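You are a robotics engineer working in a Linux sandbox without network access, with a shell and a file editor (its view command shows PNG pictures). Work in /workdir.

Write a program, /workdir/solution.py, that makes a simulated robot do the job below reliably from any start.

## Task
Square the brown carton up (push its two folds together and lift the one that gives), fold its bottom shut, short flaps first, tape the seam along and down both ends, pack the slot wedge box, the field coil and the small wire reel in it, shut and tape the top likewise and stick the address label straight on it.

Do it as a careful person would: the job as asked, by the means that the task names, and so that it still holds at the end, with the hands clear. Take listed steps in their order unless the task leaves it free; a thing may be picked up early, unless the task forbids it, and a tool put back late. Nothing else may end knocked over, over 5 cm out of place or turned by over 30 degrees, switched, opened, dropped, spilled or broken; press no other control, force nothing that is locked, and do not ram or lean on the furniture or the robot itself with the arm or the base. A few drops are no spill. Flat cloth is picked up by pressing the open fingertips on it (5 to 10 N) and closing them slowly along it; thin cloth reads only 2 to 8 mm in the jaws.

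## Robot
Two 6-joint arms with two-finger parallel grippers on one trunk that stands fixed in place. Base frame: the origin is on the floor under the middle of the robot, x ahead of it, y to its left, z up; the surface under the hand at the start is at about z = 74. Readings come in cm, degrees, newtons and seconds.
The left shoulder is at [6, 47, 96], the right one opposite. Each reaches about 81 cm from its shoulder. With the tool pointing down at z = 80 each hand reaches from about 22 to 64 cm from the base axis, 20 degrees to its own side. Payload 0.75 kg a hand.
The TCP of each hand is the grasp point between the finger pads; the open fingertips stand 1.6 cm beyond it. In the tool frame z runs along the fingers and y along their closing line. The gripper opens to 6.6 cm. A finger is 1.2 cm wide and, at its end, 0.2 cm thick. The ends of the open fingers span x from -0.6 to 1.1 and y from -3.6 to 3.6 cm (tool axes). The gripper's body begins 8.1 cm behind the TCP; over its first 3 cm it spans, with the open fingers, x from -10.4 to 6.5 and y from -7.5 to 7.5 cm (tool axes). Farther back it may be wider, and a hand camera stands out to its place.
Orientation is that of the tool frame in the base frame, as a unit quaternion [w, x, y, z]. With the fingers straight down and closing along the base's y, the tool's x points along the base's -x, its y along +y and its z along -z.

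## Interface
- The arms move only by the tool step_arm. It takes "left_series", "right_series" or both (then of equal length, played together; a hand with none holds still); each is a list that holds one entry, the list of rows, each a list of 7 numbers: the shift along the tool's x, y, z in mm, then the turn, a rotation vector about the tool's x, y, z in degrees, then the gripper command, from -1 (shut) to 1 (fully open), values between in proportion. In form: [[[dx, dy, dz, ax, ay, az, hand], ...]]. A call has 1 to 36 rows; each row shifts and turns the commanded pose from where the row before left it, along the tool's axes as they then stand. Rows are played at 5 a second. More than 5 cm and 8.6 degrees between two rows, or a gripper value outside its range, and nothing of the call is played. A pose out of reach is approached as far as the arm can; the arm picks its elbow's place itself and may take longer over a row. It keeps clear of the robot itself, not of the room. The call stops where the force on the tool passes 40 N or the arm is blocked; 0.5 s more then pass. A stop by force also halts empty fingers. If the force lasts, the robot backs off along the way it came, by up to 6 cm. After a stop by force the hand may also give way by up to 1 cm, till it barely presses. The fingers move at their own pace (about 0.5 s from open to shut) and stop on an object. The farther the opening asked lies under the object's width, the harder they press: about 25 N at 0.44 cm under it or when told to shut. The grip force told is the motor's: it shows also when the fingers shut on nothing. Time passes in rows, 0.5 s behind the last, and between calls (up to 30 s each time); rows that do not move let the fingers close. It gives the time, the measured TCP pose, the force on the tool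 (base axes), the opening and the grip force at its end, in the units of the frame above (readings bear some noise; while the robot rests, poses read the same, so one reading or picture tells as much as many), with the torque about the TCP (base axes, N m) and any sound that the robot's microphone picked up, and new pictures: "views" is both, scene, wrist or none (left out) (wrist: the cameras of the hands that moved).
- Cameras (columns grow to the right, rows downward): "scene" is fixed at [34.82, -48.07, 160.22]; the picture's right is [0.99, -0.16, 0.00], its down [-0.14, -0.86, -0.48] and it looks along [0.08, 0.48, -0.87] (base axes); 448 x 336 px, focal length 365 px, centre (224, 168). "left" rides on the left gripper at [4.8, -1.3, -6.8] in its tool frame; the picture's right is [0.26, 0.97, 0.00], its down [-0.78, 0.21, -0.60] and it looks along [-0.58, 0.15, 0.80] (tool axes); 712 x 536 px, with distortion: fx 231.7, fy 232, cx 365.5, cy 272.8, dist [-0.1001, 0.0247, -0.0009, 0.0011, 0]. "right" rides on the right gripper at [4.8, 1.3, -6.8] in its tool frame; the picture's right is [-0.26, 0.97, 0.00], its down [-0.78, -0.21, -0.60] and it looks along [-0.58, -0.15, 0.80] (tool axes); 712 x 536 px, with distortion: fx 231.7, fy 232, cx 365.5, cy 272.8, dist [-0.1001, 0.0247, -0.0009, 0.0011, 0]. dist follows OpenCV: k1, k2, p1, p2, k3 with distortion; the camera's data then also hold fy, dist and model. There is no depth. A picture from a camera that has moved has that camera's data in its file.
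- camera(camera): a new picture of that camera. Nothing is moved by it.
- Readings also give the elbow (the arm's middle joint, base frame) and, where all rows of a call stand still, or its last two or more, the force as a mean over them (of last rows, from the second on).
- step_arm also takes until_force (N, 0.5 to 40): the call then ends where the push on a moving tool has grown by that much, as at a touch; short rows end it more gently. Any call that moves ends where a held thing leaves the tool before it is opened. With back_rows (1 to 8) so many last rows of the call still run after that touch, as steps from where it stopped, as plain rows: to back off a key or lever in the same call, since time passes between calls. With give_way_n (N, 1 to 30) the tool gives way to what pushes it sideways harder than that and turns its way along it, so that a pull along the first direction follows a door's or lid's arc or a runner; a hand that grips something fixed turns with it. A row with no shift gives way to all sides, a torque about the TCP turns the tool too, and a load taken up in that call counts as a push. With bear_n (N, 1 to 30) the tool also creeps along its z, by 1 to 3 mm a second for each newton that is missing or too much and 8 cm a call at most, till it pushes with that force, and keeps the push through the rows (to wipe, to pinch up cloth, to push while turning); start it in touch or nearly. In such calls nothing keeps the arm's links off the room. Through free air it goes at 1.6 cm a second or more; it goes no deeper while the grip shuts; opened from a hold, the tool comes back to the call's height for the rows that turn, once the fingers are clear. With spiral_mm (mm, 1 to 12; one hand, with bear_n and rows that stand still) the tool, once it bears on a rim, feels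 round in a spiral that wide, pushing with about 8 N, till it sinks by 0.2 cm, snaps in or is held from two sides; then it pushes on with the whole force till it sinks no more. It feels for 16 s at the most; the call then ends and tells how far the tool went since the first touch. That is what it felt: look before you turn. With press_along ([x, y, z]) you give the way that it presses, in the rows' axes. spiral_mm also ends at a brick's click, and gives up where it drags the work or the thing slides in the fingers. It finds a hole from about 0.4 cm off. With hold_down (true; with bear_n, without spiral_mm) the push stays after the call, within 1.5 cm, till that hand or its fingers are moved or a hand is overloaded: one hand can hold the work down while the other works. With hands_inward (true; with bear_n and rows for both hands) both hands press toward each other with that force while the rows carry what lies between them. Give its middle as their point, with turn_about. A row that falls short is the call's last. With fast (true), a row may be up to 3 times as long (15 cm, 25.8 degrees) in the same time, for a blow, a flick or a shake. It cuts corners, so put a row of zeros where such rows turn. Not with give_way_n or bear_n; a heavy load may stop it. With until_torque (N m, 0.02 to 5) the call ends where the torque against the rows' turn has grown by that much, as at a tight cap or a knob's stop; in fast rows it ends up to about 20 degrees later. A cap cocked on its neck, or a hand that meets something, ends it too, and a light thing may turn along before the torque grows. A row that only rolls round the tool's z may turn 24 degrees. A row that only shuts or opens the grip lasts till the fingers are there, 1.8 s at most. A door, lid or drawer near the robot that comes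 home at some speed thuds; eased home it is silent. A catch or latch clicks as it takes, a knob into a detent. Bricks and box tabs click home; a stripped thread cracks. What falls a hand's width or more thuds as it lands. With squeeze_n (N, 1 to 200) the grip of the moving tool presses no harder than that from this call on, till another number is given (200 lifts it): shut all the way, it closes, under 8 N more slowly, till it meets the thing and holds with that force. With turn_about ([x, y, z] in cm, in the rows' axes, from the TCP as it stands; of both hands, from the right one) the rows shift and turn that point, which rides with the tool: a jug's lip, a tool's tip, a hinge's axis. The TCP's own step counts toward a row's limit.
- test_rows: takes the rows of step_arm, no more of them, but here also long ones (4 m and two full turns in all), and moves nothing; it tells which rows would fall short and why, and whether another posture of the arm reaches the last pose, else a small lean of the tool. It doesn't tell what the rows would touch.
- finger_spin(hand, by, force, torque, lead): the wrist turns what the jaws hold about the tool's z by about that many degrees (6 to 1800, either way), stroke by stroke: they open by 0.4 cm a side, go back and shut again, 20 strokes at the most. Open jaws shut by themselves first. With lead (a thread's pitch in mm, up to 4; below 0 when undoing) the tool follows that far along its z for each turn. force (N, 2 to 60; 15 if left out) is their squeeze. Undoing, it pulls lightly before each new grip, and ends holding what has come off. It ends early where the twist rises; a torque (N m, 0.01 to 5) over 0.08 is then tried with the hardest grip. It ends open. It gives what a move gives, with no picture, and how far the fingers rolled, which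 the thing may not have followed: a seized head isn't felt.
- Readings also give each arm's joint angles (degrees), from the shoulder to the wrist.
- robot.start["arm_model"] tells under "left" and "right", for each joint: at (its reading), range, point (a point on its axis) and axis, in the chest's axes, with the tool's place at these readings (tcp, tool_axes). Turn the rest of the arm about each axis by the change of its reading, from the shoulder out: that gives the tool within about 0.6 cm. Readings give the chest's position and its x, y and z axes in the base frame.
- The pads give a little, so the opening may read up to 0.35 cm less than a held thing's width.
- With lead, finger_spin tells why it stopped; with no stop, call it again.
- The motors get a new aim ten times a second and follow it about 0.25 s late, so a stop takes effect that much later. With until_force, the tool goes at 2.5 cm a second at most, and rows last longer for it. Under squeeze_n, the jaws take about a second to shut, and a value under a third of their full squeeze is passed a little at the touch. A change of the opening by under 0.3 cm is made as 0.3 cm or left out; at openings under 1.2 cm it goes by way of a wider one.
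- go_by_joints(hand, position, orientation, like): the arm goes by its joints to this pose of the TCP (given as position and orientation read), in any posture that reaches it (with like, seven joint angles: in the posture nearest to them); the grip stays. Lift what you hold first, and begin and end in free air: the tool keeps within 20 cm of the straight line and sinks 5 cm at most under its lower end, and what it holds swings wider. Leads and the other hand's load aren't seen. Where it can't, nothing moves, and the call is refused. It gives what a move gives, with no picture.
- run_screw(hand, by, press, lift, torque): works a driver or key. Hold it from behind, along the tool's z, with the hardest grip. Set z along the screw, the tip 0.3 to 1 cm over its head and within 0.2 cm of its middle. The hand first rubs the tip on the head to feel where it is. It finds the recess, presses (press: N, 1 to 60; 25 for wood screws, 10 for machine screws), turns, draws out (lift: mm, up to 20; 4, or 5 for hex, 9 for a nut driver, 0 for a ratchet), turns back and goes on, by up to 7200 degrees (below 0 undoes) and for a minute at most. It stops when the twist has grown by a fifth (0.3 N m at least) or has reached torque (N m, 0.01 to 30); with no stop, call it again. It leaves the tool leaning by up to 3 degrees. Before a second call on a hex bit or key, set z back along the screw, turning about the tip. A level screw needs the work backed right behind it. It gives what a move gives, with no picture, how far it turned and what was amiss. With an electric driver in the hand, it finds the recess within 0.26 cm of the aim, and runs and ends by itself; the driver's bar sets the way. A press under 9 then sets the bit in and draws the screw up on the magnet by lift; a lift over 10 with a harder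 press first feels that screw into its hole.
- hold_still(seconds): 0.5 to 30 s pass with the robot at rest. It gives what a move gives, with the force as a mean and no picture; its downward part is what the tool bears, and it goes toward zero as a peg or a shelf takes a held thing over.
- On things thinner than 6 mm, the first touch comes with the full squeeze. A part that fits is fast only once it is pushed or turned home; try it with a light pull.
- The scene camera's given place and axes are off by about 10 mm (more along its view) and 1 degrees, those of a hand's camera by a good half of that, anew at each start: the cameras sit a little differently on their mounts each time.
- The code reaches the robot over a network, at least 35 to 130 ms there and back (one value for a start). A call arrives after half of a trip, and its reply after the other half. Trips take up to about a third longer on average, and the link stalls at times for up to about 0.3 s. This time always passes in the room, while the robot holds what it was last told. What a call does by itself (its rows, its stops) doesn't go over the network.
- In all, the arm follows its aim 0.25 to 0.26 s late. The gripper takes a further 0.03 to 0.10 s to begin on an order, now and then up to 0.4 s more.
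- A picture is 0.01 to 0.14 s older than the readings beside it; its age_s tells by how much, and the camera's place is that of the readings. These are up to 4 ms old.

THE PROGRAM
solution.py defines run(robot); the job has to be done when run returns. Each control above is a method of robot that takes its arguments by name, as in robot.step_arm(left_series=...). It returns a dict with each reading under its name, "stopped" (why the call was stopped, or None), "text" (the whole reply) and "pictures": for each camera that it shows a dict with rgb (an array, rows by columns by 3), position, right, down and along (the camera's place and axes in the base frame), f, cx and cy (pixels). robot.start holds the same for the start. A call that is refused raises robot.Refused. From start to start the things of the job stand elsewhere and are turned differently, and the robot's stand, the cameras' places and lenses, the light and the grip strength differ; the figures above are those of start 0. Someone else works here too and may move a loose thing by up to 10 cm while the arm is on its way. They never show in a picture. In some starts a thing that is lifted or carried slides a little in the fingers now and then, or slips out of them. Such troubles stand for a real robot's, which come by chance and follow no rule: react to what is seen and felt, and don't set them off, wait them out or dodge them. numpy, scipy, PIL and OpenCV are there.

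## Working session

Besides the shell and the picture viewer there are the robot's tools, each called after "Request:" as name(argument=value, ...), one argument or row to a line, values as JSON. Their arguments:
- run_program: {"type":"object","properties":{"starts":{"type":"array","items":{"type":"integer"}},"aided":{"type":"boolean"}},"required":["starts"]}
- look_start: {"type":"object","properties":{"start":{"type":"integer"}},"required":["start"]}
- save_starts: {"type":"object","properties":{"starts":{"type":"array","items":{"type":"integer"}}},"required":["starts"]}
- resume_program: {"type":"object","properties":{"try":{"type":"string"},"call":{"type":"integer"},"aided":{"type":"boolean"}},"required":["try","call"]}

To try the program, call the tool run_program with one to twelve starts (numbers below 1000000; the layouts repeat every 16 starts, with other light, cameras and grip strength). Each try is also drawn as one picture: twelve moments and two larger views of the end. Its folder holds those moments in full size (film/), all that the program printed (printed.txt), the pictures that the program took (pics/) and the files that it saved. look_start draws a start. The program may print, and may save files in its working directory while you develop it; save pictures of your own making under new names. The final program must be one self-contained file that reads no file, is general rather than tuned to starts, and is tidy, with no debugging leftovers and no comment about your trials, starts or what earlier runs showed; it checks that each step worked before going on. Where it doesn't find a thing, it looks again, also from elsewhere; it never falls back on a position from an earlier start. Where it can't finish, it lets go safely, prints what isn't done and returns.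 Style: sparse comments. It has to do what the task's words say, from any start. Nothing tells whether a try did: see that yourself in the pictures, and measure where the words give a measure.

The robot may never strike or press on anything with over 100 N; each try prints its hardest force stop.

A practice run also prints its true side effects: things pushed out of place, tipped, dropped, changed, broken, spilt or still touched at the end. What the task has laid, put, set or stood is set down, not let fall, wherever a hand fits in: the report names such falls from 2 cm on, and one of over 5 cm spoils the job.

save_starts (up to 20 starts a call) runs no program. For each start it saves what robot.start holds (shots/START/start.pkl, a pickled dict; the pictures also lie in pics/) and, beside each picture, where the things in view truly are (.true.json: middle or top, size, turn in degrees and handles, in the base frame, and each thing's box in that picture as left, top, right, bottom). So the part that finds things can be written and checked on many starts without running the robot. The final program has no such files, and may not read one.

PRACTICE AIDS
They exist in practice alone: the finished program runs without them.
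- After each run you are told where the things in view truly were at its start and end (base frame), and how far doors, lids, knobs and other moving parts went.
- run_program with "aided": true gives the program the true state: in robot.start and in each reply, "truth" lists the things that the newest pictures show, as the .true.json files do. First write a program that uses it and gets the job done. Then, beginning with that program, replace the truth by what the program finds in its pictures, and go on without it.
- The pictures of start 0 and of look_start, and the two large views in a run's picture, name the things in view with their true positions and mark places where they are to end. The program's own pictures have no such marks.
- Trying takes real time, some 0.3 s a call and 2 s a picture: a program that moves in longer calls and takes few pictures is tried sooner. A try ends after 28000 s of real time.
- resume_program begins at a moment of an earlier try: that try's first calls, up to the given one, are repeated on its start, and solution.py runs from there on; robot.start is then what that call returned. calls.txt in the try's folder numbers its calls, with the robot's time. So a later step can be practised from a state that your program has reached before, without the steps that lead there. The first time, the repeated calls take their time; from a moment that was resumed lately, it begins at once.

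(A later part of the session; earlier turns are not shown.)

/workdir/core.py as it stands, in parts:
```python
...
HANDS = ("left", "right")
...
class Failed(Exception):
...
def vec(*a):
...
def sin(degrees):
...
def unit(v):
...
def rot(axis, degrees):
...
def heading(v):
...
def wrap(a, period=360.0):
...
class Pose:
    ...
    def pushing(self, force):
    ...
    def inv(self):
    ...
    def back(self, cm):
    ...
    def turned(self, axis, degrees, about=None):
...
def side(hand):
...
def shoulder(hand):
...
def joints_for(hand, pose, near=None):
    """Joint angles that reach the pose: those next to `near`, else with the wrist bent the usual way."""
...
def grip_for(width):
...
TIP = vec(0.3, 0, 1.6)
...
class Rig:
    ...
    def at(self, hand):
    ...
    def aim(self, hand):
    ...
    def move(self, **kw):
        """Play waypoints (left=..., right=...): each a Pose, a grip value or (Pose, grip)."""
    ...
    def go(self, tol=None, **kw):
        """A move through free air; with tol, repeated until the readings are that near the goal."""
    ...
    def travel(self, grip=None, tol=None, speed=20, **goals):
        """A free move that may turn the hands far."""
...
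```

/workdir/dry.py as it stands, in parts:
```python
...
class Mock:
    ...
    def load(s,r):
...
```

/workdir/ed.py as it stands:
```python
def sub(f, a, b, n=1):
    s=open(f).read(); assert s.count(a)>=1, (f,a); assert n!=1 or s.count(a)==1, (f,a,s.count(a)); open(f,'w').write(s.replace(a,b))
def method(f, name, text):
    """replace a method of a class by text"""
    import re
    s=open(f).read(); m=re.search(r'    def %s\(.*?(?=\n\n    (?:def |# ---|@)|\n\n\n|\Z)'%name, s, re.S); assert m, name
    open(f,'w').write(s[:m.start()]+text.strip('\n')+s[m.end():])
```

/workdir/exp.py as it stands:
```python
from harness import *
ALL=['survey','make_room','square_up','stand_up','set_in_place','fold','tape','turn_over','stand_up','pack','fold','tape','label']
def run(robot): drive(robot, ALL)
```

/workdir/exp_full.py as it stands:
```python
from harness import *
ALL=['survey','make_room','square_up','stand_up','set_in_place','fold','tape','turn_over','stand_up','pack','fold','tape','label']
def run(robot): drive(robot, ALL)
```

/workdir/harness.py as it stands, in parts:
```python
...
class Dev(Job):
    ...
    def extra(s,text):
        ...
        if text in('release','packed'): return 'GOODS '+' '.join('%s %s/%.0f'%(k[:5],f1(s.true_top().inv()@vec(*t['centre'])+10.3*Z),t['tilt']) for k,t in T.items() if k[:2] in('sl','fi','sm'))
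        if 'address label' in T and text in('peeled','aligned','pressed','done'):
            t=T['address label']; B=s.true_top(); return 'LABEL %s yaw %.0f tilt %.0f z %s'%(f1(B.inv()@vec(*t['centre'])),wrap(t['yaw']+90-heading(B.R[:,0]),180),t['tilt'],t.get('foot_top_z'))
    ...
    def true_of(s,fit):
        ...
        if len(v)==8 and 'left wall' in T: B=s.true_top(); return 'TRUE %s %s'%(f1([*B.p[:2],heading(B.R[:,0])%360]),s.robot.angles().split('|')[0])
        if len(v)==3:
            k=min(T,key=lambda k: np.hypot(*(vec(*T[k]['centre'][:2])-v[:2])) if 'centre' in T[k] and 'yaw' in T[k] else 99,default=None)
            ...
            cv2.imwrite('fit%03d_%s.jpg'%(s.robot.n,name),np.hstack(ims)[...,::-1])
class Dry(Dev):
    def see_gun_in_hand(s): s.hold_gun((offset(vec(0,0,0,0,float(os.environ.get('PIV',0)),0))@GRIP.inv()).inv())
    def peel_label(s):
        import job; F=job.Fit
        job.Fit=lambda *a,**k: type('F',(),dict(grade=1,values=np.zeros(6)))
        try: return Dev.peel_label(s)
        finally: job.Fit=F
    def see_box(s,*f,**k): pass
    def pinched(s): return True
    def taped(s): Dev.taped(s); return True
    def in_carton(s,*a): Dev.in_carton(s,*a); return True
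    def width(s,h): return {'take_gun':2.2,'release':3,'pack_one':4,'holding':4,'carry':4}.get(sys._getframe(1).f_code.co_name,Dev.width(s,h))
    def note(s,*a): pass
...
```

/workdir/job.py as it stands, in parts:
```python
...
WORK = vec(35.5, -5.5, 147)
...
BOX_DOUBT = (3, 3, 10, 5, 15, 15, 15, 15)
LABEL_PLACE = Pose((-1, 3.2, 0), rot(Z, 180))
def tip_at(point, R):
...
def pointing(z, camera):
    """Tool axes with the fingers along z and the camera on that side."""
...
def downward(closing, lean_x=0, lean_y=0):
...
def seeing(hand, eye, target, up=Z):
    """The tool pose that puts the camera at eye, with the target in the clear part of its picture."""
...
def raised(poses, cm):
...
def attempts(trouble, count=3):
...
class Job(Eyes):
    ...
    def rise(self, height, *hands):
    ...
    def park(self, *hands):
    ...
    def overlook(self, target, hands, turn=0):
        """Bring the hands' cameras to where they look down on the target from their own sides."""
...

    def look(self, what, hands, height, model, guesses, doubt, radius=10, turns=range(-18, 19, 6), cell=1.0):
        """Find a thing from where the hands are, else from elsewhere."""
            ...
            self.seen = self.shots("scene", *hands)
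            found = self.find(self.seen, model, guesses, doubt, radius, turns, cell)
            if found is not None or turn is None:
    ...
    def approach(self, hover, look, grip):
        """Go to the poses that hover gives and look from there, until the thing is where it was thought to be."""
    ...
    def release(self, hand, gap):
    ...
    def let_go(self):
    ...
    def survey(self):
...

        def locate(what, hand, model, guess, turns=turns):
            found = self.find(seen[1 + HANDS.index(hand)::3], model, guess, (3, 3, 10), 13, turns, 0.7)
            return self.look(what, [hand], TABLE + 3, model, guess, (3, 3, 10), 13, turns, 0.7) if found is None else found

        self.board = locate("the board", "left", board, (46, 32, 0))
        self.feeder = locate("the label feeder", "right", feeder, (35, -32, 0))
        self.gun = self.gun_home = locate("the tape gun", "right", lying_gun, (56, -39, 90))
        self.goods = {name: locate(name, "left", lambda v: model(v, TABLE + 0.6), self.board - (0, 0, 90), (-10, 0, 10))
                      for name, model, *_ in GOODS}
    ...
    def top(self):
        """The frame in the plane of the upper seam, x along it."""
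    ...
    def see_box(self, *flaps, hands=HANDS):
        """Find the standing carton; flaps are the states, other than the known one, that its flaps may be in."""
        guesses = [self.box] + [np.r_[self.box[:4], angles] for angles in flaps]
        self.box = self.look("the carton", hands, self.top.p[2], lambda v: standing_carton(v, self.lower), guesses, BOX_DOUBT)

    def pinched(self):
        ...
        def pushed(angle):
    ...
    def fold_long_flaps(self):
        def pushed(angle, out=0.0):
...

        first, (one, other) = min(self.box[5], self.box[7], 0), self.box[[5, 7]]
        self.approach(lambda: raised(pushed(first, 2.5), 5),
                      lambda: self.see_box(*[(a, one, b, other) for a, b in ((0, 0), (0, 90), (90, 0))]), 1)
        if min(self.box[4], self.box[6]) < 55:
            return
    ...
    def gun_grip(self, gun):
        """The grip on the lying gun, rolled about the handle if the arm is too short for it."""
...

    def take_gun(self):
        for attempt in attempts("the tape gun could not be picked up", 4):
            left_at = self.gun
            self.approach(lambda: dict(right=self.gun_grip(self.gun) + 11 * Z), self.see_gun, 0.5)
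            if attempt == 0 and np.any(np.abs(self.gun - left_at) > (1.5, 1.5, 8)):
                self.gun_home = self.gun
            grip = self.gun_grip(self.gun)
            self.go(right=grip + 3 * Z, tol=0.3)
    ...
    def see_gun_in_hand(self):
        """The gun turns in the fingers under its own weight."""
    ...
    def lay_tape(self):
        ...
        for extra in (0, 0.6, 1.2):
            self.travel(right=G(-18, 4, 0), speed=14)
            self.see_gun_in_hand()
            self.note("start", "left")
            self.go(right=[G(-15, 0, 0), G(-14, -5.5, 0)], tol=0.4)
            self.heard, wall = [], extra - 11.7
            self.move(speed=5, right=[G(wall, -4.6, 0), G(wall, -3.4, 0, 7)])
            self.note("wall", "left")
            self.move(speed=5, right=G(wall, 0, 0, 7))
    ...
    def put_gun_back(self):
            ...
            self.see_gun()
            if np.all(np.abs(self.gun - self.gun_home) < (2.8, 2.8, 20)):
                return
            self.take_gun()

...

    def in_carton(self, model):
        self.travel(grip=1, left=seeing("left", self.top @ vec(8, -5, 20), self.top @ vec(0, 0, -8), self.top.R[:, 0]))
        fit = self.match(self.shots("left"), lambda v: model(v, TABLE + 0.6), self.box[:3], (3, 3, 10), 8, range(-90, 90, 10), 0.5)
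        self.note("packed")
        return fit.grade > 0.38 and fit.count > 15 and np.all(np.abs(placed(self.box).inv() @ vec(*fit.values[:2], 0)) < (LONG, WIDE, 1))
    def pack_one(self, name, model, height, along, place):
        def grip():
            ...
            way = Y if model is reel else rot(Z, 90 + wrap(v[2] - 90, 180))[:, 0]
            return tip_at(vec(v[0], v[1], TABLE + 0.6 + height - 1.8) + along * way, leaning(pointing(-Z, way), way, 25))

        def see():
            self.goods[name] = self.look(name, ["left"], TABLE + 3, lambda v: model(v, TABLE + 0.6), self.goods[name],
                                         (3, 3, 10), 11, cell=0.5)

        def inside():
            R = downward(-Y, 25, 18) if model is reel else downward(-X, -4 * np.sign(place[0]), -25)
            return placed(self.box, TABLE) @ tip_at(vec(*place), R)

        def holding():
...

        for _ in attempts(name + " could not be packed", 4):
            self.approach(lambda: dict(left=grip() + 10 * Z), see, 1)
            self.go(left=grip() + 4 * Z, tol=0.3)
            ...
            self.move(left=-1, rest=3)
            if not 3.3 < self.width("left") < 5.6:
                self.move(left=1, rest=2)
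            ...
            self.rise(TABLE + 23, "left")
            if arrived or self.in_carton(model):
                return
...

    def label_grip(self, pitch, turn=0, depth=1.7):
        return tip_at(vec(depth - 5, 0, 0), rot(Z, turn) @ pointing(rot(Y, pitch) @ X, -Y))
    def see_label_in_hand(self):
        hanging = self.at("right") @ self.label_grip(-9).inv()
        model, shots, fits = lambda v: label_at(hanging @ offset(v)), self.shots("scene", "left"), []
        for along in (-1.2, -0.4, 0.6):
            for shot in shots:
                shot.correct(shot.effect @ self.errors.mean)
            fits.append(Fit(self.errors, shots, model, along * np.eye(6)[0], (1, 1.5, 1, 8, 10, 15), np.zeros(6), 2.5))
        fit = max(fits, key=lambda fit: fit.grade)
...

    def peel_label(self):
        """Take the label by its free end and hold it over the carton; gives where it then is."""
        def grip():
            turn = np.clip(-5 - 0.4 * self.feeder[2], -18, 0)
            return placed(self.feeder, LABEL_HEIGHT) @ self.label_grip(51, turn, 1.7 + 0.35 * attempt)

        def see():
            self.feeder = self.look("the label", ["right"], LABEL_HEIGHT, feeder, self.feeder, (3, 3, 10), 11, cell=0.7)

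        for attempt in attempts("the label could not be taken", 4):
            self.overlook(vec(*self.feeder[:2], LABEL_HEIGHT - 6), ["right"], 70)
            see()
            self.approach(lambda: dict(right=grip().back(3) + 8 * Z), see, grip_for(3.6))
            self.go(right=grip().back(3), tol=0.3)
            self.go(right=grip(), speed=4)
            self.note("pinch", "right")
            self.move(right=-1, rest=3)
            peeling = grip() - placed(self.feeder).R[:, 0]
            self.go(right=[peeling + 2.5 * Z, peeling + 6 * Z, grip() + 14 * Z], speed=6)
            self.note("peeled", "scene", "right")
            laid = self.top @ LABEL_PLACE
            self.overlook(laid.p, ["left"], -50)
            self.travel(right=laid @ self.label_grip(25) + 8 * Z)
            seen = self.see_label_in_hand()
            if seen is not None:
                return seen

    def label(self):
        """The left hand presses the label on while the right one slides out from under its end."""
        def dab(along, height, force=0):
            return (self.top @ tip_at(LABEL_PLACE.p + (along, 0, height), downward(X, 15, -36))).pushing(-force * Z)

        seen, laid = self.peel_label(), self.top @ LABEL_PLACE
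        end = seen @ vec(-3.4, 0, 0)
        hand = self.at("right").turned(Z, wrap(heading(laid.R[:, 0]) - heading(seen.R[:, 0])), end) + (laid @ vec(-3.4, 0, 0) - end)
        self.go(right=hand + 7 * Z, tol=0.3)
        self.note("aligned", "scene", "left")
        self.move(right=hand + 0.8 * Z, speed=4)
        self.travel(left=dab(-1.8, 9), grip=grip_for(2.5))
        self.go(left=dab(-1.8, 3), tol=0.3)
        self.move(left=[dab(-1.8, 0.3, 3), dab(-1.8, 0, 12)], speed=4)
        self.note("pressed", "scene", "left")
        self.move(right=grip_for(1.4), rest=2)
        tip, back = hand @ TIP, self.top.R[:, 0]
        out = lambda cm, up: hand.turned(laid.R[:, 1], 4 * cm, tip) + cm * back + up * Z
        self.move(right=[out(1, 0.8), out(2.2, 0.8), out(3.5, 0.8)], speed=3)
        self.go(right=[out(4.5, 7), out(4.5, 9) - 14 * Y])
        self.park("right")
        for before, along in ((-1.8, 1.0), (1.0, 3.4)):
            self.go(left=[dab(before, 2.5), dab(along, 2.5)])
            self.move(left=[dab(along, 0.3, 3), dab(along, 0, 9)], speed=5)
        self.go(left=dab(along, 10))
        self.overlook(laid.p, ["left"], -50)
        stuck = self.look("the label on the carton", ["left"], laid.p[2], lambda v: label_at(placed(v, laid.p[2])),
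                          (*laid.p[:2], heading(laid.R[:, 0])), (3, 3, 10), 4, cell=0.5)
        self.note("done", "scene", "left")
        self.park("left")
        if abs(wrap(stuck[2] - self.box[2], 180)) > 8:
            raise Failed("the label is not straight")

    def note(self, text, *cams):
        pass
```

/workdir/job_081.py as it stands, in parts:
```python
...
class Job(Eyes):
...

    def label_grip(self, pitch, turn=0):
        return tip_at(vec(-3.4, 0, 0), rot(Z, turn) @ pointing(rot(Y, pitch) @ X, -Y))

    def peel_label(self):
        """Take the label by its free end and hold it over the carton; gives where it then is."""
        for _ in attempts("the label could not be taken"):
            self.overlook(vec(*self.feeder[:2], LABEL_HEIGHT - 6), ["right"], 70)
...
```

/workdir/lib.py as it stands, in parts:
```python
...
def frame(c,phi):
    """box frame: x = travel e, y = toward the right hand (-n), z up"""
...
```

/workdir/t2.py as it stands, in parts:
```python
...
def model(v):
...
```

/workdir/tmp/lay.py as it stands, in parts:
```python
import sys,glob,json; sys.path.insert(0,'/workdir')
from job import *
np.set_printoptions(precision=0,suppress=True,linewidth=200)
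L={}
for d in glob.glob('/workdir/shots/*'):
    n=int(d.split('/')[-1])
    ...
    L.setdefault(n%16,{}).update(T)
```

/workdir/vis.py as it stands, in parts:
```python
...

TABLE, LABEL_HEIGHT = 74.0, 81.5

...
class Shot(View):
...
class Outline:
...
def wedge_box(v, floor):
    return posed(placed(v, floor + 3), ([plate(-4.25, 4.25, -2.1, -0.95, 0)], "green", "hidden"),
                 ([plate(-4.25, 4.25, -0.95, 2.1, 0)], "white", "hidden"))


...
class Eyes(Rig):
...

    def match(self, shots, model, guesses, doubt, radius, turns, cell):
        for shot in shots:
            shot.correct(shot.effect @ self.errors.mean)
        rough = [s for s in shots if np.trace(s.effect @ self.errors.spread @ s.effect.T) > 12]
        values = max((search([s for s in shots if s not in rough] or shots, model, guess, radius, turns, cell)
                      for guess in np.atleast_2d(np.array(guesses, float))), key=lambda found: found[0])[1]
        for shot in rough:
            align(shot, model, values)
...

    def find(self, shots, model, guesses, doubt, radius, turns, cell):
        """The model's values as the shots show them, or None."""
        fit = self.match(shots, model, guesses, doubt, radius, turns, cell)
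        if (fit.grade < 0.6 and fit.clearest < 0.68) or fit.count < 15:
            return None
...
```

View /workdir/tmp/a.png

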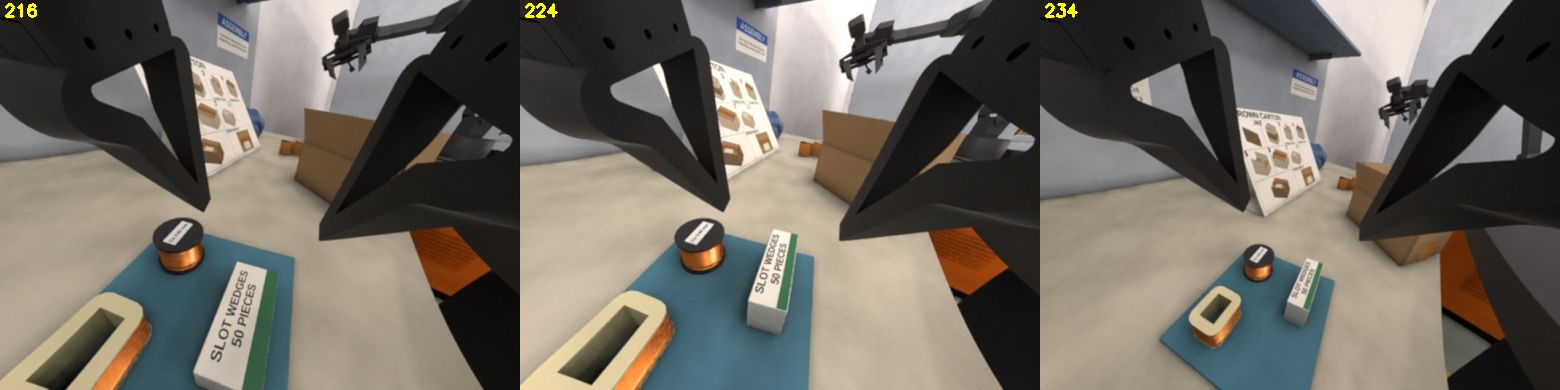

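```bash
cd /workdir; python3 - <<'EOF'
from ed import *
# vision: lead, wedge variant
sub('vis.py','''    def match(self, shots, model, guesses, doubt, radius, turns, cell):
''','''    def match(self, shots, model, guesses, doubt, radius, turns, cell, lead=0):
        """The fit from the best of the guesses; the first one has a lead over the others."""
''')
sub('vis.py','''        values = max((search([s for s in shots if s not in rough] or shots, model, guess, radius, turns, cell)
                      for guess in np.atleast_2d(np.array(guesses, float))), key=lambda found: found[0])[1]
''','''        found = [search([s for s in shots if s not in rough] or shots, model, guess, radius, turns, cell)
                 for guess in np.atleast_2d(np.array(guesses, float))]
        values = found[np.argmax([score + lead * (i == 0) for i, (score, _) in enumerate(found)])][1]
''')
sub('vis.py','''    def find(self, shots, model, guesses, doubt, radius, turns, cell):
        """The model's values as the shots show them, or None."""
        fit = self.match(shots, model, guesses, doubt, radius, turns, cell)
''','''    def find(self, shots, *how):
        """The model's values as the shots show them, or None."""
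        fit = self.match(shots, *how)
''')
sub('vis.py','''    return posed(placed(v, floor + 3), ([plate(-4.25, 4.25, -2.1, -0.95, 0)], "green", "hidden"),
                 ([plate(-4.25, 4.25, -0.95, 2.1, 0)], "white", "hidden"))
''','''    """The last value tells whether it stands on its narrow side."""
    half, high = (1.5, 4.2) if v[3] else (2.1, 3.0)
    return posed(placed(v, floor + high), ([plate(-4.25, 4.25, -half, -0.45 * half, 0)], "green", "hidden"),
                 ([plate(-4.25, 4.25, -0.45 * half, half, 0)], "white", "hidden"))
''')
sub('job.py','''radius=10, turns=range(-18, 19, 6), cell=1.0):''','''radius=10, turns=range(-18, 19, 6), cell=1.0, lead=0):''')
sub('job.py','''self.find(self.seen, model, guesses, doubt, radius, turns, cell)''','''self.find(self.seen, model, guesses, doubt, radius, turns, cell, lead)''')
sub('job.py','''        self.box = self.look("the carton", hands, self.top.p[2], lambda v: standing_carton(v, self.lower), guesses, BOX_DOUBT)
''','''        doubt = np.where((self.box > 55) & np.isin(range(8), (4, 6)), 0, BOX_DOUBT)
        self.box = self.look("the carton", hands, self.top.p[2], lambda v: standing_carton(v, self.lower), guesses, doubt, lead=10)
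''')
sub('job.py','''        first, (one, other) = min(self.box[5], self.box[7], 0), self.box[[5, 7]]
        self.approach(lambda: raised(pushed(first, 2.5), 5),
                      lambda: self.see_box(*[(a, one, b, other) for a, b in ((0, 0), (0, 90), (90, 0))]), 1)
''','''        first, (one, other) = min(self.box[5], self.box[7], 0), self.box[[5, 7]]
        sprung = [(a, one, b, other) for a, b in ((0, 0), (0, 90), (90, 0)) if max(one, other) < 25]
        self.approach(lambda: raised(pushed(first, 2.5), 5), lambda: self.see_box(*sprung), 1)
''')
sub('job.py','''        def locate(what, hand, model, guess, turns=turns):
            found = self.find(seen[1 + HANDS.index(hand)::3], model, guess, (3, 3, 10), 13, turns, 0.7)
            return self.look(what, [hand], TABLE + 3, model, guess, (3, 3, 10), 13, turns, 0.7) if found is None else found
''','''        def locate(what, hand, model, guess, turns=turns):
            how = model, guess, (3, 3, 10, 0)[:len(guess)], 13, turns, 0.7
            found = self.find(seen[1 + HANDS.index(hand)::3], *how)
            return self.look(what, [hand], TABLE + 3, *how) if found is None else found
''')
sub('job.py','''self.board - (0, 0, 90), (-10, 0, 10))''','''np.r_[self.board - (0, 0, 90), 0], (-10, 0, 10))''')
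sub('job.py','''    def in_carton(self, model):''','''    def in_carton(self, model, on_side):''')
sub('job.py','''        fit = self.match(self.shots("left"), lambda v: model(v, TABLE + 0.6), self.box[:3], (3, 3, 10), 8, range(-90, 90, 10), 0.5)
''','''        fit = self.match(self.shots("left"), lambda v: model(v, TABLE + 0.6), np.r_[self.box[:3], on_side], (3, 3, 10, 0),
                         8, range(-90, 90, 10), 0.5)
''')
sub('job.py','''self.in_carton(model):''','''self.in_carton(model, self.goods[name][3]):''')
sub('job.py','''TABLE + 0.6 + height - 1.8) + along * way''','''TABLE + 0.6 + height - 1.8 + 0.6 * v[3]) + along * way''')
sub('job.py','''            self.goods[name] = self.look(name, ["left"], TABLE + 3, lambda v: model(v, TABLE + 0.6), self.goods[name],
                                         (3, 3, 10), 11, cell=0.5)
''','''            guesses = [np.r_[self.goods[name][:3], on_side] for on_side in range(1 + (model is wedge_box and attempt > 0))]
            self.goods[name] = self.look(name, ["left"], TABLE + 3, lambda v: model(v, TABLE + 0.6), guesses, (3, 3, 10, 0), 11, cell=0.5)
''')
sub('job.py','''            return placed(self.box, TABLE) @ tip_at(vec(*place), R)
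''','''            return placed(self.box, TABLE + 0.6 * self.goods[name][3]) @ tip_at(vec(*place), R)
''')
sub('job.py','''        for _ in attempts(name + " could not be packed", 4):
            self.approach(''','''        for attempt in attempts(name + " could not be packed", 5):
            if self.at("left").p[2] > TABLE + 18:
                self.travel(left=grip() + 20 * Z)
            self.approach(''')
sub('job.py','''if not 3.3 < self.width("left") < 5.6:''','''if not (2.5 if attempt else 3.3) < self.width("left") < 5.6:''')

method('job.py','label_grip','''
    def label_grip(self, pitch, turn=0):
        """The fingers on the label's free end, which is bent up to their slope at the feeder's lip."""
        way = rot(Y, pitch) @ X
        return tip_at(-2.5 * X - 0.5 * way, rot(Z, turn) @ pointing(way, -Y))
''')
sub('job.py','''        hanging = self.at("right") @ self.label_grip(-9).inv()
''','''        hanging = self.at("right") @ self.label_grip(-9).inv()
''')
sub('job.py','for along in (-1.2, -0.4, 0.6):','for along in (-0.6, 0.3, 1.2):')
method('job.py','peel_label','''
    def peel_label(self):
        """Take the label by its free end and hold it over the carton; gives where it then is."""
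        def grip():
            """Turned a little where the wrist would else be stretched straight."""
            for turn in sorted(range(-10, 21, 2), key=abs):
                pose = placed(self.feeder, LABEL_HEIGHT) @ self.label_grip(51, turn)
                if min(joints_for("right", p)[4] for p in (pose.back(2) + 5 * Z, pose.back(2), pose + 7 * Z)) > 21:
                    break
            return pose

        def see():
            self.feeder = self.look("the label", ["right"], LABEL_HEIGHT, feeder, self.feeder, (3, 3, 10), 11, cell=0.7)

        for _ in attempts("the label could not be taken", 4):
            self.overlook(vec(*self.feeder[:2], LABEL_HEIGHT - 6), ["right"], 70)
            see()
            self.approach(lambda: dict(right=grip().back(2) + 5 * Z), see, grip_for(5.4))
            self.go(right=grip().back(2), tol=0.3)
            self.go(right=grip().back(-1), speed=4)
            self.note("pinch", "right")
            closing = ((0.95, 4.2), (0.6, 3.7), (0.35, 3.1), (0.15, 2.5), (0, 1.9), (0, 1.3), (0, 0))
            self.move(right=[(grip().back(-ahead), grip_for(width)) for ahead, width in closing], rest=3)
            self.note("shut", "right")
            way = placed(self.feeder).R[:, 0]
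            self.go(right=[grip() - 0.5 * way + 2.5 * Z, grip() + 6 * Z, grip() + 5 * way + 14 * Z], speed=6)
            self.note("peeled", "scene", "right")
            laid = self.top @ LABEL_PLACE
            self.overlook(laid.p, ["left"], -50)
            self.travel(right=laid @ self.label_grip(25) + 8 * Z)
            seen = self.see_label_in_hand()
            if seen is not None:
                return seen
''')
method('job.py','label','''
    def label(self):
        """The left hand presses the label on; the right one opens and rears up to peel its finger off the glue."""
        def dab(along, height, force=0):
            return (self.top @ tip_at(LABEL_PLACE.p + (along, 0, height), downward(X, 13, -36))).pushing(-force * Z)

        def press(before, along, force):
            self.go(left=[dab(before, 2.5), dab(along, 2.5)], tol=0.4)
            self.move(left=[dab(along, 0.3, 3), dab(along, 0, force)], speed=5)

        def reared(back, pitch, width=3.0):
            pose = hand.turned(laid.R[:, 1], pitch, hand @ TIP) + back * self.top.R[:, 0] + 0.8 * Z
            return pose + pose.R[:, 1] * np.sign(pose.R[2, 1]) * (width - 1.4) / 2, grip_for(width)

        seen, laid = self.peel_label(), self.top @ LABEL_PLACE
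        end = seen @ vec(-3.2, 0, 0)
        hand = self.at("right").turned(Z, wrap(heading(laid.R[:, 0]) - heading(seen.R[:, 0])), end) + (laid @ vec(-3.2, 0, 0) - end)
        self.go(right=hand + 7 * Z, tol=0.3)
        self.note("aligned", "scene", "left")
        self.move(right=hand + 0.8 * Z, speed=4)
        self.travel(left=dab(-1.8, 9), grip=grip_for(2.5))
        press(-1.8, -1.8, 10)
        self.note("pressed", "scene", "left")
        press(-1.8, -5.4, 14)
        self.move(right=reared(0, 0, 1.4), rest=1)
        for pitch in (45, 55, 62, None):
            if pitch is None:
                raise Failed("the label did not come off the finger")
            self.move(right=[reared(0.3, 12, 2), reared(0.5, pitch - 20), reared(0.8, pitch - 5), reared(2, pitch), reared(3.5, pitch)],
                      speed=3, spin=20)
            self.note("reared", "scene", "right")
            if (self.aim("right") @ TIP - self.at("right") @ TIP) @ self.top.R[:, 0] < 0.9:
                break
        clear = reared(4.5, 45)[0] + 5 * Z
        self.go(right=[clear, clear + 10 * self.top.R[:, 1] + 3 * Z])
        self.park("right")
        for before, along in ((-5.4, 1.0), (1.0, 3.4)):
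            press(before, along, 9)
        self.go(left=dab(along, 10))
        self.overlook(laid.p, ["left"], -50)
        stuck = self.look("the label on the carton", ["left"], laid.p[2], lambda v: label_at(placed(v, laid.p[2])),
                          (*laid.p[:2], heading(laid.R[:, 0])), (3, 3, 10), 4, cell=0.5)
        self.note("done", "scene", "left")
        self.park("left")
        if abs(wrap(stuck[2] - self.box[2], 180)) > 8:
            raise Failed("the label is not straight")
''')
sub('job.py','''        for pitch in (45, 55, 62, None):
            if pitch is None:
                raise Failed("the label did not come off the finger")
            self.move(''','''        for attempt in attempts("the label did not come off the finger"):
            pitch = 45 + 8 * attempt
            self.move(''')
sub('harness.py',"if len(v)==3:","if len(v)==3 or (len(v)==4 and v[3] in (0,1)):")
sub('harness.py',"text in('peeled','aligned','pressed','done')","text in('peeled','aligned','pressed','reared','done')")
EOF
cp exp_full.py exp.py; for s in 8 2 9; do ls shots | grep -qx $s || echo no $s; done; for s in 8 114 105; do PIV=-19 timeout 200 python3 dry.py $s 2>&1 | tail; done; ls shots | tr '\n' ' '
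```

```text
DRY call 1 left room/pos/q 49.27050438009505 [41.7 31.1 98.5] [23.   7.1 95.6  2.  76.7 22.5] jump 2 q2 -13
dry ok: calls 307 rows 2120
DRY call 1 left room/pos/q 43.869471400927125 [45.1 29.7 99.8] [22.9 13.8 83.7  2.  82.1 22.4] jump 3 q2 -13
dry ok: calls 307 rows 2120
DRY call 1 left room/pos/q 33.53760738115345 [ 40.8  31.5 107.2] [23.   3.9 83.   1.9 92.5 22.5] jump 3 q2 -13
dry ok: calls 307 rows 2120
0 1 10 100 101 102 103 104 105 106 107 108 109 11 110 111 112 113 114 115 116 117 118 119 12 120 121 122 123 124 125 126 127 128 129 13 130 131 132 133 134 135 136 137 138 139 14 140 141 142 143 144 145 146 147 148 149 15 150 151 152 153 154 155 156 157 158 2 3 4 41 5 6 7 8 9 
```

```bash
cd /workdir; for d in runs/079_* runs/08[012]_*; do awk -v d=$(basename $d) '/^>>/{st=$2} /left the tool|slid|slip/{print d, st, substr($0,1,140)}' $d/log.txt; done | grep -v ' fold' | cut -c1-200 | head -20; grep -h -o 'stopped[^(]*([^)]*)[^(]*\(([^)]*)\)\?' runs/08[12]_*/log.txt | sed 's/row [0-9]*//; s/at [0-9]* N//' | cut -c1-120 | sort | uniq -c | sort -rn | head; cat runs/082_start44/printed.txt | head -5; ls runs/082_start44 | grep -v '^[pe][0-9]\|^fit\|^ck'
```

```text
079_start21 stand_up2 #185 mv t=258.9 | L[23.1 12.5 84.3] F[1 1 1] w0.0 | R[23.9 -9.6 84.6] F[-0 -1 0] w0.0 stopped in row 3 (right hand): the held thing left the
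081_start30 tape2 #408 mv t=607.7 | R[59.7 -43.4 85.1] F[-4 0 1] w0.0 stopped in row 7 (right hand): the held thing left the tool; the commanded pose is now t
081_start37 tape2 #330 mv t=486.5 | R[60.0 -44.6 82.2] F[10 -3 -2] w0.0 stopped in row 5 (right hand): the held thing left the tool; the commanded pose is now
     42 stopped in  (left hand): the held thing left the tool; the commanded pose is now the measured one
     31 stopped in  (right hand): the held thing left the tool; the commanded pose is now the measured one
      7 stopped in  (right hand): the force on the tool passed its limit  (the readings are from after the stop)
      2 stopped in  (left hand): the force on the tool passed its limit  (the readings are from after the stop)
calls.txt
film
film.png
log.txt
pics
printed.txt
solution.py
```

```bash
cd /workdir; python3 - <<'EOF'
from ed import *
sub('job.py','''        for attempt in attempts("the tape gun could not be picked up", 4):
            left_at = self.gun
            self.approach(lambda: dict(right=self.gun_grip(self.gun) + 11 * Z), self.see_gun, 0.5)
            if attempt == 0 and np.any(np.abs(self.gun - left_at) > (1.5, 1.5, 8)):
                self.gun_home = self.gun
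''','''        for attempt in attempts("the tape gun could not be picked up", 4):
            left_at, was_home = self.gun, self.gun_is_home()
            self.approach(lambda: dict(right=self.gun_grip(self.gun) + 11 * Z), self.see_gun, 0.5)
            if attempt == 0 and was_home and np.any(np.abs(self.gun - left_at) > (1.5, 1.5, 8)):
                self.gun_home = self.gun
''')
sub('job.py','''    def take_gun(self):''','''    def gun_is_home(self):
        return np.all(np.abs(wrap(self.gun - self.gun_home)) < (2.8, 2.8, 20))

    def gun_lost(self):
        if self.width("right") < 1.2:
            self.gun = vec(*(self.at("right") @ self.held.inv()).p[:2], self.gun[2])
            self.release("right", 2.7)
        return self.load["right"] is None

    def take_gun(self):''')
sub('job.py','''            if np.all(np.abs(self.gun - self.gun_home) < (2.8, 2.8, 20)):
                return
''','''            if self.gun_is_home():
                return
''')
sub('job.py','''            self.travel(right=G(-18, 4, 0), speed=14)
            self.see_gun_in_hand()
''','''            self.travel(right=G(-18, 4, 0), speed=14)
            while self.gun_lost():
                self.rise(self.top.p[2] + 12, "right")
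                self.take_gun()
                self.travel(right=G(-18, 4, 0), speed=14)
            self.see_gun_in_hand()
''')
sub('harness.py','''class Dry(Dev):
''','''class Dry(Dev):
    def survey(s):
        Dev.survey(s); import json; T={}
        for d in glob.glob('/workdir/shots/*'):
            if int(d.split('/')[-1])%16==int(sys.argv[1])%16: T.update({t['name']:t for c in ('scene','left','right') for t in json.load(open(d+f'/pics/000_{c}.true.json'))['things']})
        at=lambda k,a=0: vec(*T[k]['centre'][:2],T[k]['yaw']+a)
        s.feeder=at('address label',90); s.board=at('packing board',90)
        if 'blue tape gun' in T: s.gun=s.gun_home=at('blue tape gun')
        s.goods={k:np.r_[at(k[4:]),0] for k in s.goods}
''')
sub('harness.py',"{'take_gun':2.2,","{'take_gun':2.2,'gun_lost':2.2,")
EOF
cat > assemble.py <<'EOF'
"""Builds solution.py from core.py, vis.py and job.py."""
import re, sys
core, vis, job = (open('/workdir/%s.py' % n).read() for n in ('core', 'vis', 'job'))
head = '''"""Squares a flat carton up, shuts and tapes its bottom, packs it, shuts and tapes its top and labels it.

Lengths are in cm, angles in degrees and forces in N; poses are in the base frame.
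"""
import re
from copy import copy
from itertools import product

import cv2
import numpy as np
from scipy.linalg import block_diag
from scipy.spatial.transform import Rotation

'''
core = core[core.index('HANDS = '):]
vis = '# ' + '-' * 64 + ' seeing\n\n' + vis[vis.index('TABLE, LABEL_HEIGHT'):]
job = '# ' + '-' * 64 + ' the job\n\n' + job[job.index('EYE = '):]
body = '\n\n\n'.join(p.strip('\n') for p in (core, vis, job)) + '\n'
body = re.sub(r'\n\n    def (note|report)\(self[^\n]*\n        pass', '', body)
body = re.sub(r'\n +self\.(note|report)\([^\n]*', '', body)
tail = '''

def run(robot):
    job = Job(robot)
    stages = [("find the things", job.survey),
              ("square the carton up", job.make_room, job.square_up, job.stand_up),
              ("fold the bottom shut", job.fold),
              ("tape the bottom", job.tape),
              ("turn the carton over", job.turn_over, job.stand_up),
              ("pack the goods", job.pack),
              ("fold the top shut", job.fold),
              ("tape the top", job.tape),
              ("stick the label on", job.label)]
    for i, (what, *steps) in enumerate(stages):
        try:
            for step in steps:
                step()
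        except Exception as trouble:
            print(f"Stopped because {trouble}. Not done: " + ", ".join(stage[0] for stage in stages[i:]) + ".")
            try:
                job.let_go()
            except Exception as more:
                print(f"The hands are not clear because {more}.")
            return
        print("Done:", what)
'''
out = head + body + tail
assert 'note(' not in out and 'report(' not in out
open(sys.argv[1] if len(sys.argv) > 1 else '/workdir/solution.py', 'w').write(out); compile(out, 'solution', 'exec'); print(out.count('\n'), 'lines')
EOF
cp solution.py stub.py; python3 assemble.py tmp/sol.py; for s in $(seq 0 15); do (PIV=-19 timeout 200 python3 dry.py $s 2>&1 | grep -v 'DRY call 1 left' | sed "s/^/$s: /" | cut -c1-200) & [ $((s%4)) = 3 ] && wait; done; wait; nproc
```

```text
1594 lines
2: FAILED label the right hand cannot reach [ 32. -38.  90.] ['  File "/workdir/core.py", line 380, in travel', '    for pose in swing(h, self.wanted_joints(h), self.as_read(h, goal)[0])] for h, goal 
2: dry ok: calls 274 rows 1855
0: dry ok: calls 307 rows 2121
3: dry ok: calls 307 rows 2143
1: dry ok: calls 307 rows 2143
5: dry ok: calls 307 rows 2119
4: dry ok: calls 299 rows 2089
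6: dry ok: calls 307 rows 2143
7: dry ok: calls 307 rows 2120
9: DRY call 41 left room/pos/q 56.14039386798406 [32.3 19.3 99.8] [ 50.8 -12.5 121.9 -13.2  39.4  63.6] jump 5 q2 -12
9: FAILED label the right hand cannot reach [ 31. -34.  90.] ['  File "/workdir/core.py", line 380, in travel', '    for pose in swing(h, self.wanted_joints(h), self.as_read(h, goal)[0])] for h, goal 
9: dry ok: calls 274 rows 1879
10: dry ok: calls 299 rows 2090
8: dry ok: calls 307 rows 2144
11: dry ok: calls 307 rows 2143
12: dry ok: calls 307 rows 2143
15: dry ok: calls 299 rows 2090
14: dry ok: calls 307 rows 2143
13: dry ok: calls 307 rows 2145
2
```

```bash
cd /workdir; python3 - <<'EOF'
exec(open('tmp/lay.py').read())
j=Job.__new__(Job)
for k in (2,9):
    t=L[k]['address label']; f=vec(*t['centre'][:2],t['yaw']+90); print(k,f)
    for turn in (-26,-22,-18,-14,6,10,14,18,22):
        g=placed(f,LABEL_HEIGHT)@j.label_grip(51,turn); way=placed(f).R[:,0]
        print(turn,*[joints_for('right',p) for p in (g.back(2)+5*Z,g.back(2),g.back(-1),g+7*Z,g+5*way+14*Z)])
    tg=vec(*f[:2],LABEL_HEIGHT-6); w=rot(Z,-70)@unit((shoulder('right')-tg)*(1,1,0)); print('overlook',joints_for('right',seeing('right',tg+18*w+23*Z,tg,w)))
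    top=placed(WORK+(4.3,6,0),84.4); print('carton',joints_for('right',top@LABEL_PLACE@j.label_grip(25)+8*Z))
EOF
```

```text
2 [ 36. -36.  34.]
-26 [ 31. -23. 157. -57.  17. -16.] [  31.   -9.  160. -119.   16.   48.] [  28.    1.  158. -141.   20.   69.] [ 29. -21. 154. -54.  16. -21.] [ 30. -21. 138. -29.  30. -47.]
-22 [ 27. -24. 157. -48.  13. -30.] [  27.  -10.  161. -134.   13.   57.] [  26.    1.  158. -153.   19.   75.] [ 26. -22. 155. -45.  13. -35.] [ 28. -22. 138. -22.  27. -58.]
-18 [ 23. -24. 158. -30.   9. -54.] [  23.  -10.  162. -156.   11.   72.] [  23.    0.  159. -167.   19.   83.] [ 23. -22. 155. -27.   9. -58.] [ 25. -22. 138. -14.  26. -70.]
-14 [ 19. -24. 158.   3.   8. -93.] [ 19. -10. 162. 178.  10.  92.] [ 19.   0. 159. 179.  18.  91.] [ 19. -22. 155.   2.   8. -93.] [ 23. -22. 139.  -4.  25. -84.]
6 [  1. -21. 155.  62.  27. 179.] [  1.  -7. 159.  98.  23. 139.] [  5.   2. 156. 118.  24. 121.] [   4.  -19.  153.   60.   25. -177.] [  11.  -20.  137.   35.   33. -144.]
10 [ -1. -19. 154.  62.  31. 174.] [ -1.  -6. 157.  91.  27. 140.] [  3.   3. 155. 110.  26. 124.] [  2. -18. 152.  60.  29. 178.] [   8.  -19.  136.   39.   36. -152.]
14 [ -4. -17. 152.  61.  34. 170.] [ -4.  -5. 156.  86.  30. 141.] [  1.   3. 154. 102.  28. 127.] [ -1. -17. 150.  60.  33. 173.] [   7.  -18.  135.   41.   39. -159.]
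18 [ -5. -16. 151.  60.  38. 166.] [ -5.  -4. 154.  80.  33. 141.] [ -1.   4. 153.  95.  30. 128.] [ -2. -15. 149.  59.  37. 169.] [   5.  -17.  134.   43.   43. -165.]
22 [ -7. -14. 149.  58.  41. 162.] [ -7.  -2. 152.  76.  35. 140.] [ -2.   5. 151.  89.  32. 130.] [ -4. -14. 148.  58.  40. 166.] [   3.  -15.  133.   44.   46. -170.]
overlook [ 58.  -3. 121. -30.  74. 119.]
carton [ 76.  59.  39. -62. 103.  16.]
9 [ 35. -31.  34.]
-26 [ 46. -18. 153. -62.  26.   1.] [ 46.  -6. 157. -98.  23.  40.] [  42.    3.  154. -117.   24.   57.] [ 43. -17. 151. -60.  25.  -3.] [ 41. -17. 134. -38.  35. -30.]
-22 [ 43. -20. 154. -61.  22.  -5.] [  43.   -7.  158. -107.   20.   43.] [  40.    3.  155. -127.   22.   62.] [ 41. -18. 152. -59.  21. -10.] [ 39. -18. 135. -34.  32. -39.]
-18 [ 40. -21. 155. -59.  17. -14.] [  40.   -7.  159. -117.   17.   47.] [  37.    2.  156. -138.   20.   67.] [ 38. -19. 153. -55.  17. -18.] [ 37. -19. 136. -28.  29. -48.]
-14 [ 36. -22. 156. -52.  13. -26.] [  36.   -8.  159. -131.   14.   55.] [  35.    2.  157. -150.   19.   73.] [ 35. -20. 153. -48.  13. -31.] [ 35. -20. 137. -21.  27. -59.]
6 [  18.  -21.  155.   57.   16. -164.] [ 18.  -8. 159. 120.  16. 131.] [ 20.   2. 157. 141.  20. 111.] [  20.  -20.  153.   54.   16. -159.] [  23.  -20.  137.   24.   27. -125.]
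10 [  15.  -20.  155.   61.   21. -173.] [ 15.  -7. 158. 109.  19. 136.] [ 18.   2. 156. 130.  21. 117.] [  17.  -19.  152.   58.   20. -168.] [  20.  -19.  136.   30.   30. -136.]
14 [  12.  -19.  154.   62.   25. -179.] [ 12.  -6. 157. 100.  22. 139.] [ 15.   3. 155. 120.  23. 121.] [  14.  -18.  151.   60.   24. -175.] [  18.  -18.  135.   35.   33. -145.]
18 [  9. -18. 153.  62.  29. 175.] [  9.  -5. 156.  93.  25. 141.] [ 13.   3. 154. 111.  25. 125.] [ 12. -17. 150.  61.  28. 179.] [  16.  -17.  134.   39.   36. -152.]
22 [  7. -16. 151.  62.  33. 171.] [  7.  -4. 155.  87.  29. 141.] [ 11.   4. 153. 103.  27. 127.] [ 10. -15. 149.  61.  32. 174.] [  15.  -16.  133.   41.   39. -159.]
overlook [ 65.  -2. 120. -30.  74. 118.]
carton [ 76.  59.  39. -62. 103.  16.]
```

```bash
cd /workdir; python3 - <<'EOF'
from ed import *
method('job.py','label_grip','''
    def label_grip(self, pitch):
        """The fingers on the label's free end, which is bent up to their slope at the feeder's lip."""
        slope = rot(Y, pitch)
        return tip_at(-2.5 * X - 0.5 * slope[:, 0], slope @ rot(Z, self.askew) @ pointing(X, -Y))
''')
sub('job.py','''            """Turned a little where the wrist would else be stretched straight."""
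            for turn in sorted(range(-10, 21, 2), key=abs):
                pose = placed(self.feeder, LABEL_HEIGHT) @ self.label_grip(51, turn)
                if min(joints_for("right", p)[4] for p in (pose.back(2) + 5 * Z, pose.back(2), pose + 7 * Z)) > 21:
                    break
            return pose

        def see():
            self.feeder = self.look("the label", ["right"], LABEL_HEIGHT, feeder, self.feeder, (3, 3, 10), 11, cell=0.7)
''','''            return placed(self.feeder, LABEL_HEIGHT) @ self.label_grip(51)

        def see():
            """The label is taken askew where the wrist would else be stretched straight."""
            self.feeder = self.look("the label", ["right"], LABEL_HEIGHT, feeder, self.feeder, (3, 3, 10), 11, cell=0.7)
            for self.askew in range(0, -30, -2):
                q = np.array([joints_for("right", pose) for pose in (grip().back(2) + 5 * Z, grip().back(2), grip().back(-1))])
                if q[:, 4].min() > 15 and -148 < q[:, 3].min() < 0:
                    break
''')
sub('job.py','''        self.travel(left=dab(-1.8, 9), grip=grip_for(2.5))
        press(-1.8, -1.8, 10)
''','''        self.travel(left=dab(-3, 9), grip=grip_for(2.5))
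        press(-3, -3, 10)
''')
sub('job.py','press(-1.8, -5.4, 14)','press(-3, -6.8, 14)')
sub('job.py','''((-5.4, 1.0), (1.0, 3.4))''','''((-6.8, 0), (0, 3.2))''')
EOF
python3 - <<'EOF'
exec(open('/workdir/tmp/lay.py').read())
j=Job.__new__(Job)
for k in (0,2,7,8,9,13):
    t=L[k]['address label']; f=vec(*t['centre'][:2],t['yaw']+90)
    for j.askew in range(0,-30,-2):
        g=placed(f,LABEL_HEIGHT)@j.label_grip(51); way=placed(f).R[:,0]
        q=np.array([joints_for("right", pose) for pose in (g.back(2) + 5 * Z, g.back(2), g.back(-1))])
        if q[:, 4].min() > 15 and -148 < q[:, 3].min() < 0: break
    print(k,j.askew,*[joints_for('right',p) for p in (g.back(2)+5*Z,g.back(2),g.back(-1),g+6*Z,g+5*way+14*Z)])
EOF
for s in 2 9 0; do (PIV=-19 timeout 200 python3 dry.py $s 2>&1 | grep -v 'DRY call 1 left' | sed "s/^/$s: /" | cut -c1-200) & done; wait
```

```text
0 0 [ 46. -23. 157. -60.  25.  -3.] [  46.   -9.  161. -102.   22.   42.] [  42.    1.  158. -124.   24.   62.] [ 43. -19. 155. -65.  22.   0.] [ 36. -23. 139. -31.  31. -42.]
2 -18 [ 34. -23. 159. -76.  18. -15.] [  34.   -7.  163. -128.   23.   40.] [  31.    3.  160. -143.   27.   54.] [ 32. -19. 157. -84.  17.  -8.] [ 32. -22. 140. -39.  27. -56.]
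7 0 [ 45. -16. 151. -63.  22.  -3.] [  45.   -4.  155. -104.   20.   41.] [  42.    5.  152. -123.   21.   58.] [ 43. -13. 150. -67.  20.  -0.] [ 37. -16. 133. -31.  30. -43.]
8 0 [ 44. -20. 155. -62.  25.  -1.] [  44.   -7.  158. -100.   22.   41.] [  41.    2.  156. -121.   23.   60.] [ 42. -17. 153. -66.  23.   2.] [ 35. -20. 137. -33.  32. -40.]
9 -12 [ 41. -21. 156. -68.  18. -17.] [  41.   -7.  160. -122.   19.   39.] [  38.    3.  157. -140.   23.   56.] [ 39. -17. 155. -75.  16. -12.] [ 38. -19. 137. -33.  28. -57.]
13 0 [ 50. -20. 154. -62.  26.  -0.] [  50.   -7.  158. -100.   23.   41.] [  47.    2.  156. -120.   24.   59.] [ 48. -17. 153. -66.  23.   2.] [ 40. -20. 137. -33.  32. -39.]
2: dry ok: calls 307 rows 2125
9: DRY call 41 left room/pos/q 56.14039386798406 [32.3 19.3 99.8] [ 50.8 -12.5 121.9 -13.2  39.4  63.6] jump 5 q2 -12
9: dry ok: calls 307 rows 2148
0: dry ok: calls 307 rows 2122
```

```bash
cd /workdir; python3 - <<'EOF'
from ed import *
sub('job.py','for along in (-0.6, 0.3, 1.2):','for along, turn in product((-0.6, 0.3, 1.2), {0, self.askew}):')
sub('job.py','fits.append(Fit(self.errors, shots, model, along * np.eye(6)[0], (1, 1.5, 1, 8, 10, 15), np.zeros(6), 2.5))',
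 'guess = vec(along, 3 * sin(turn), 0, 0, 0, turn)\n            fits.append(Fit(self.errors, shots, model, guess, (1, 1.5, 1, 8, 10, 15), np.zeros(6), 2.5))')
EOF
PIV=-19 timeout 200 python3 dry.py 2 2>&1 | tail -3; cat solution.py; tail -2 exp.py
```

```text
DRY call 1 left room/pos/q 39.15097284344853 [ 42.7  28.2 103.2] [26.2  9.9 82.7  2.  86.8 25.7] jump 3 q2 -13
dry ok: calls 307 rows 2125
import sys; sys.path.insert(0,'/workdir')
from exp import run
ALL=['survey','make_room','square_up','stand_up','set_in_place','fold','tape','turn_over','stand_up','pack','fold','tape','label']
def run(robot): drive(robot, ALL)
```

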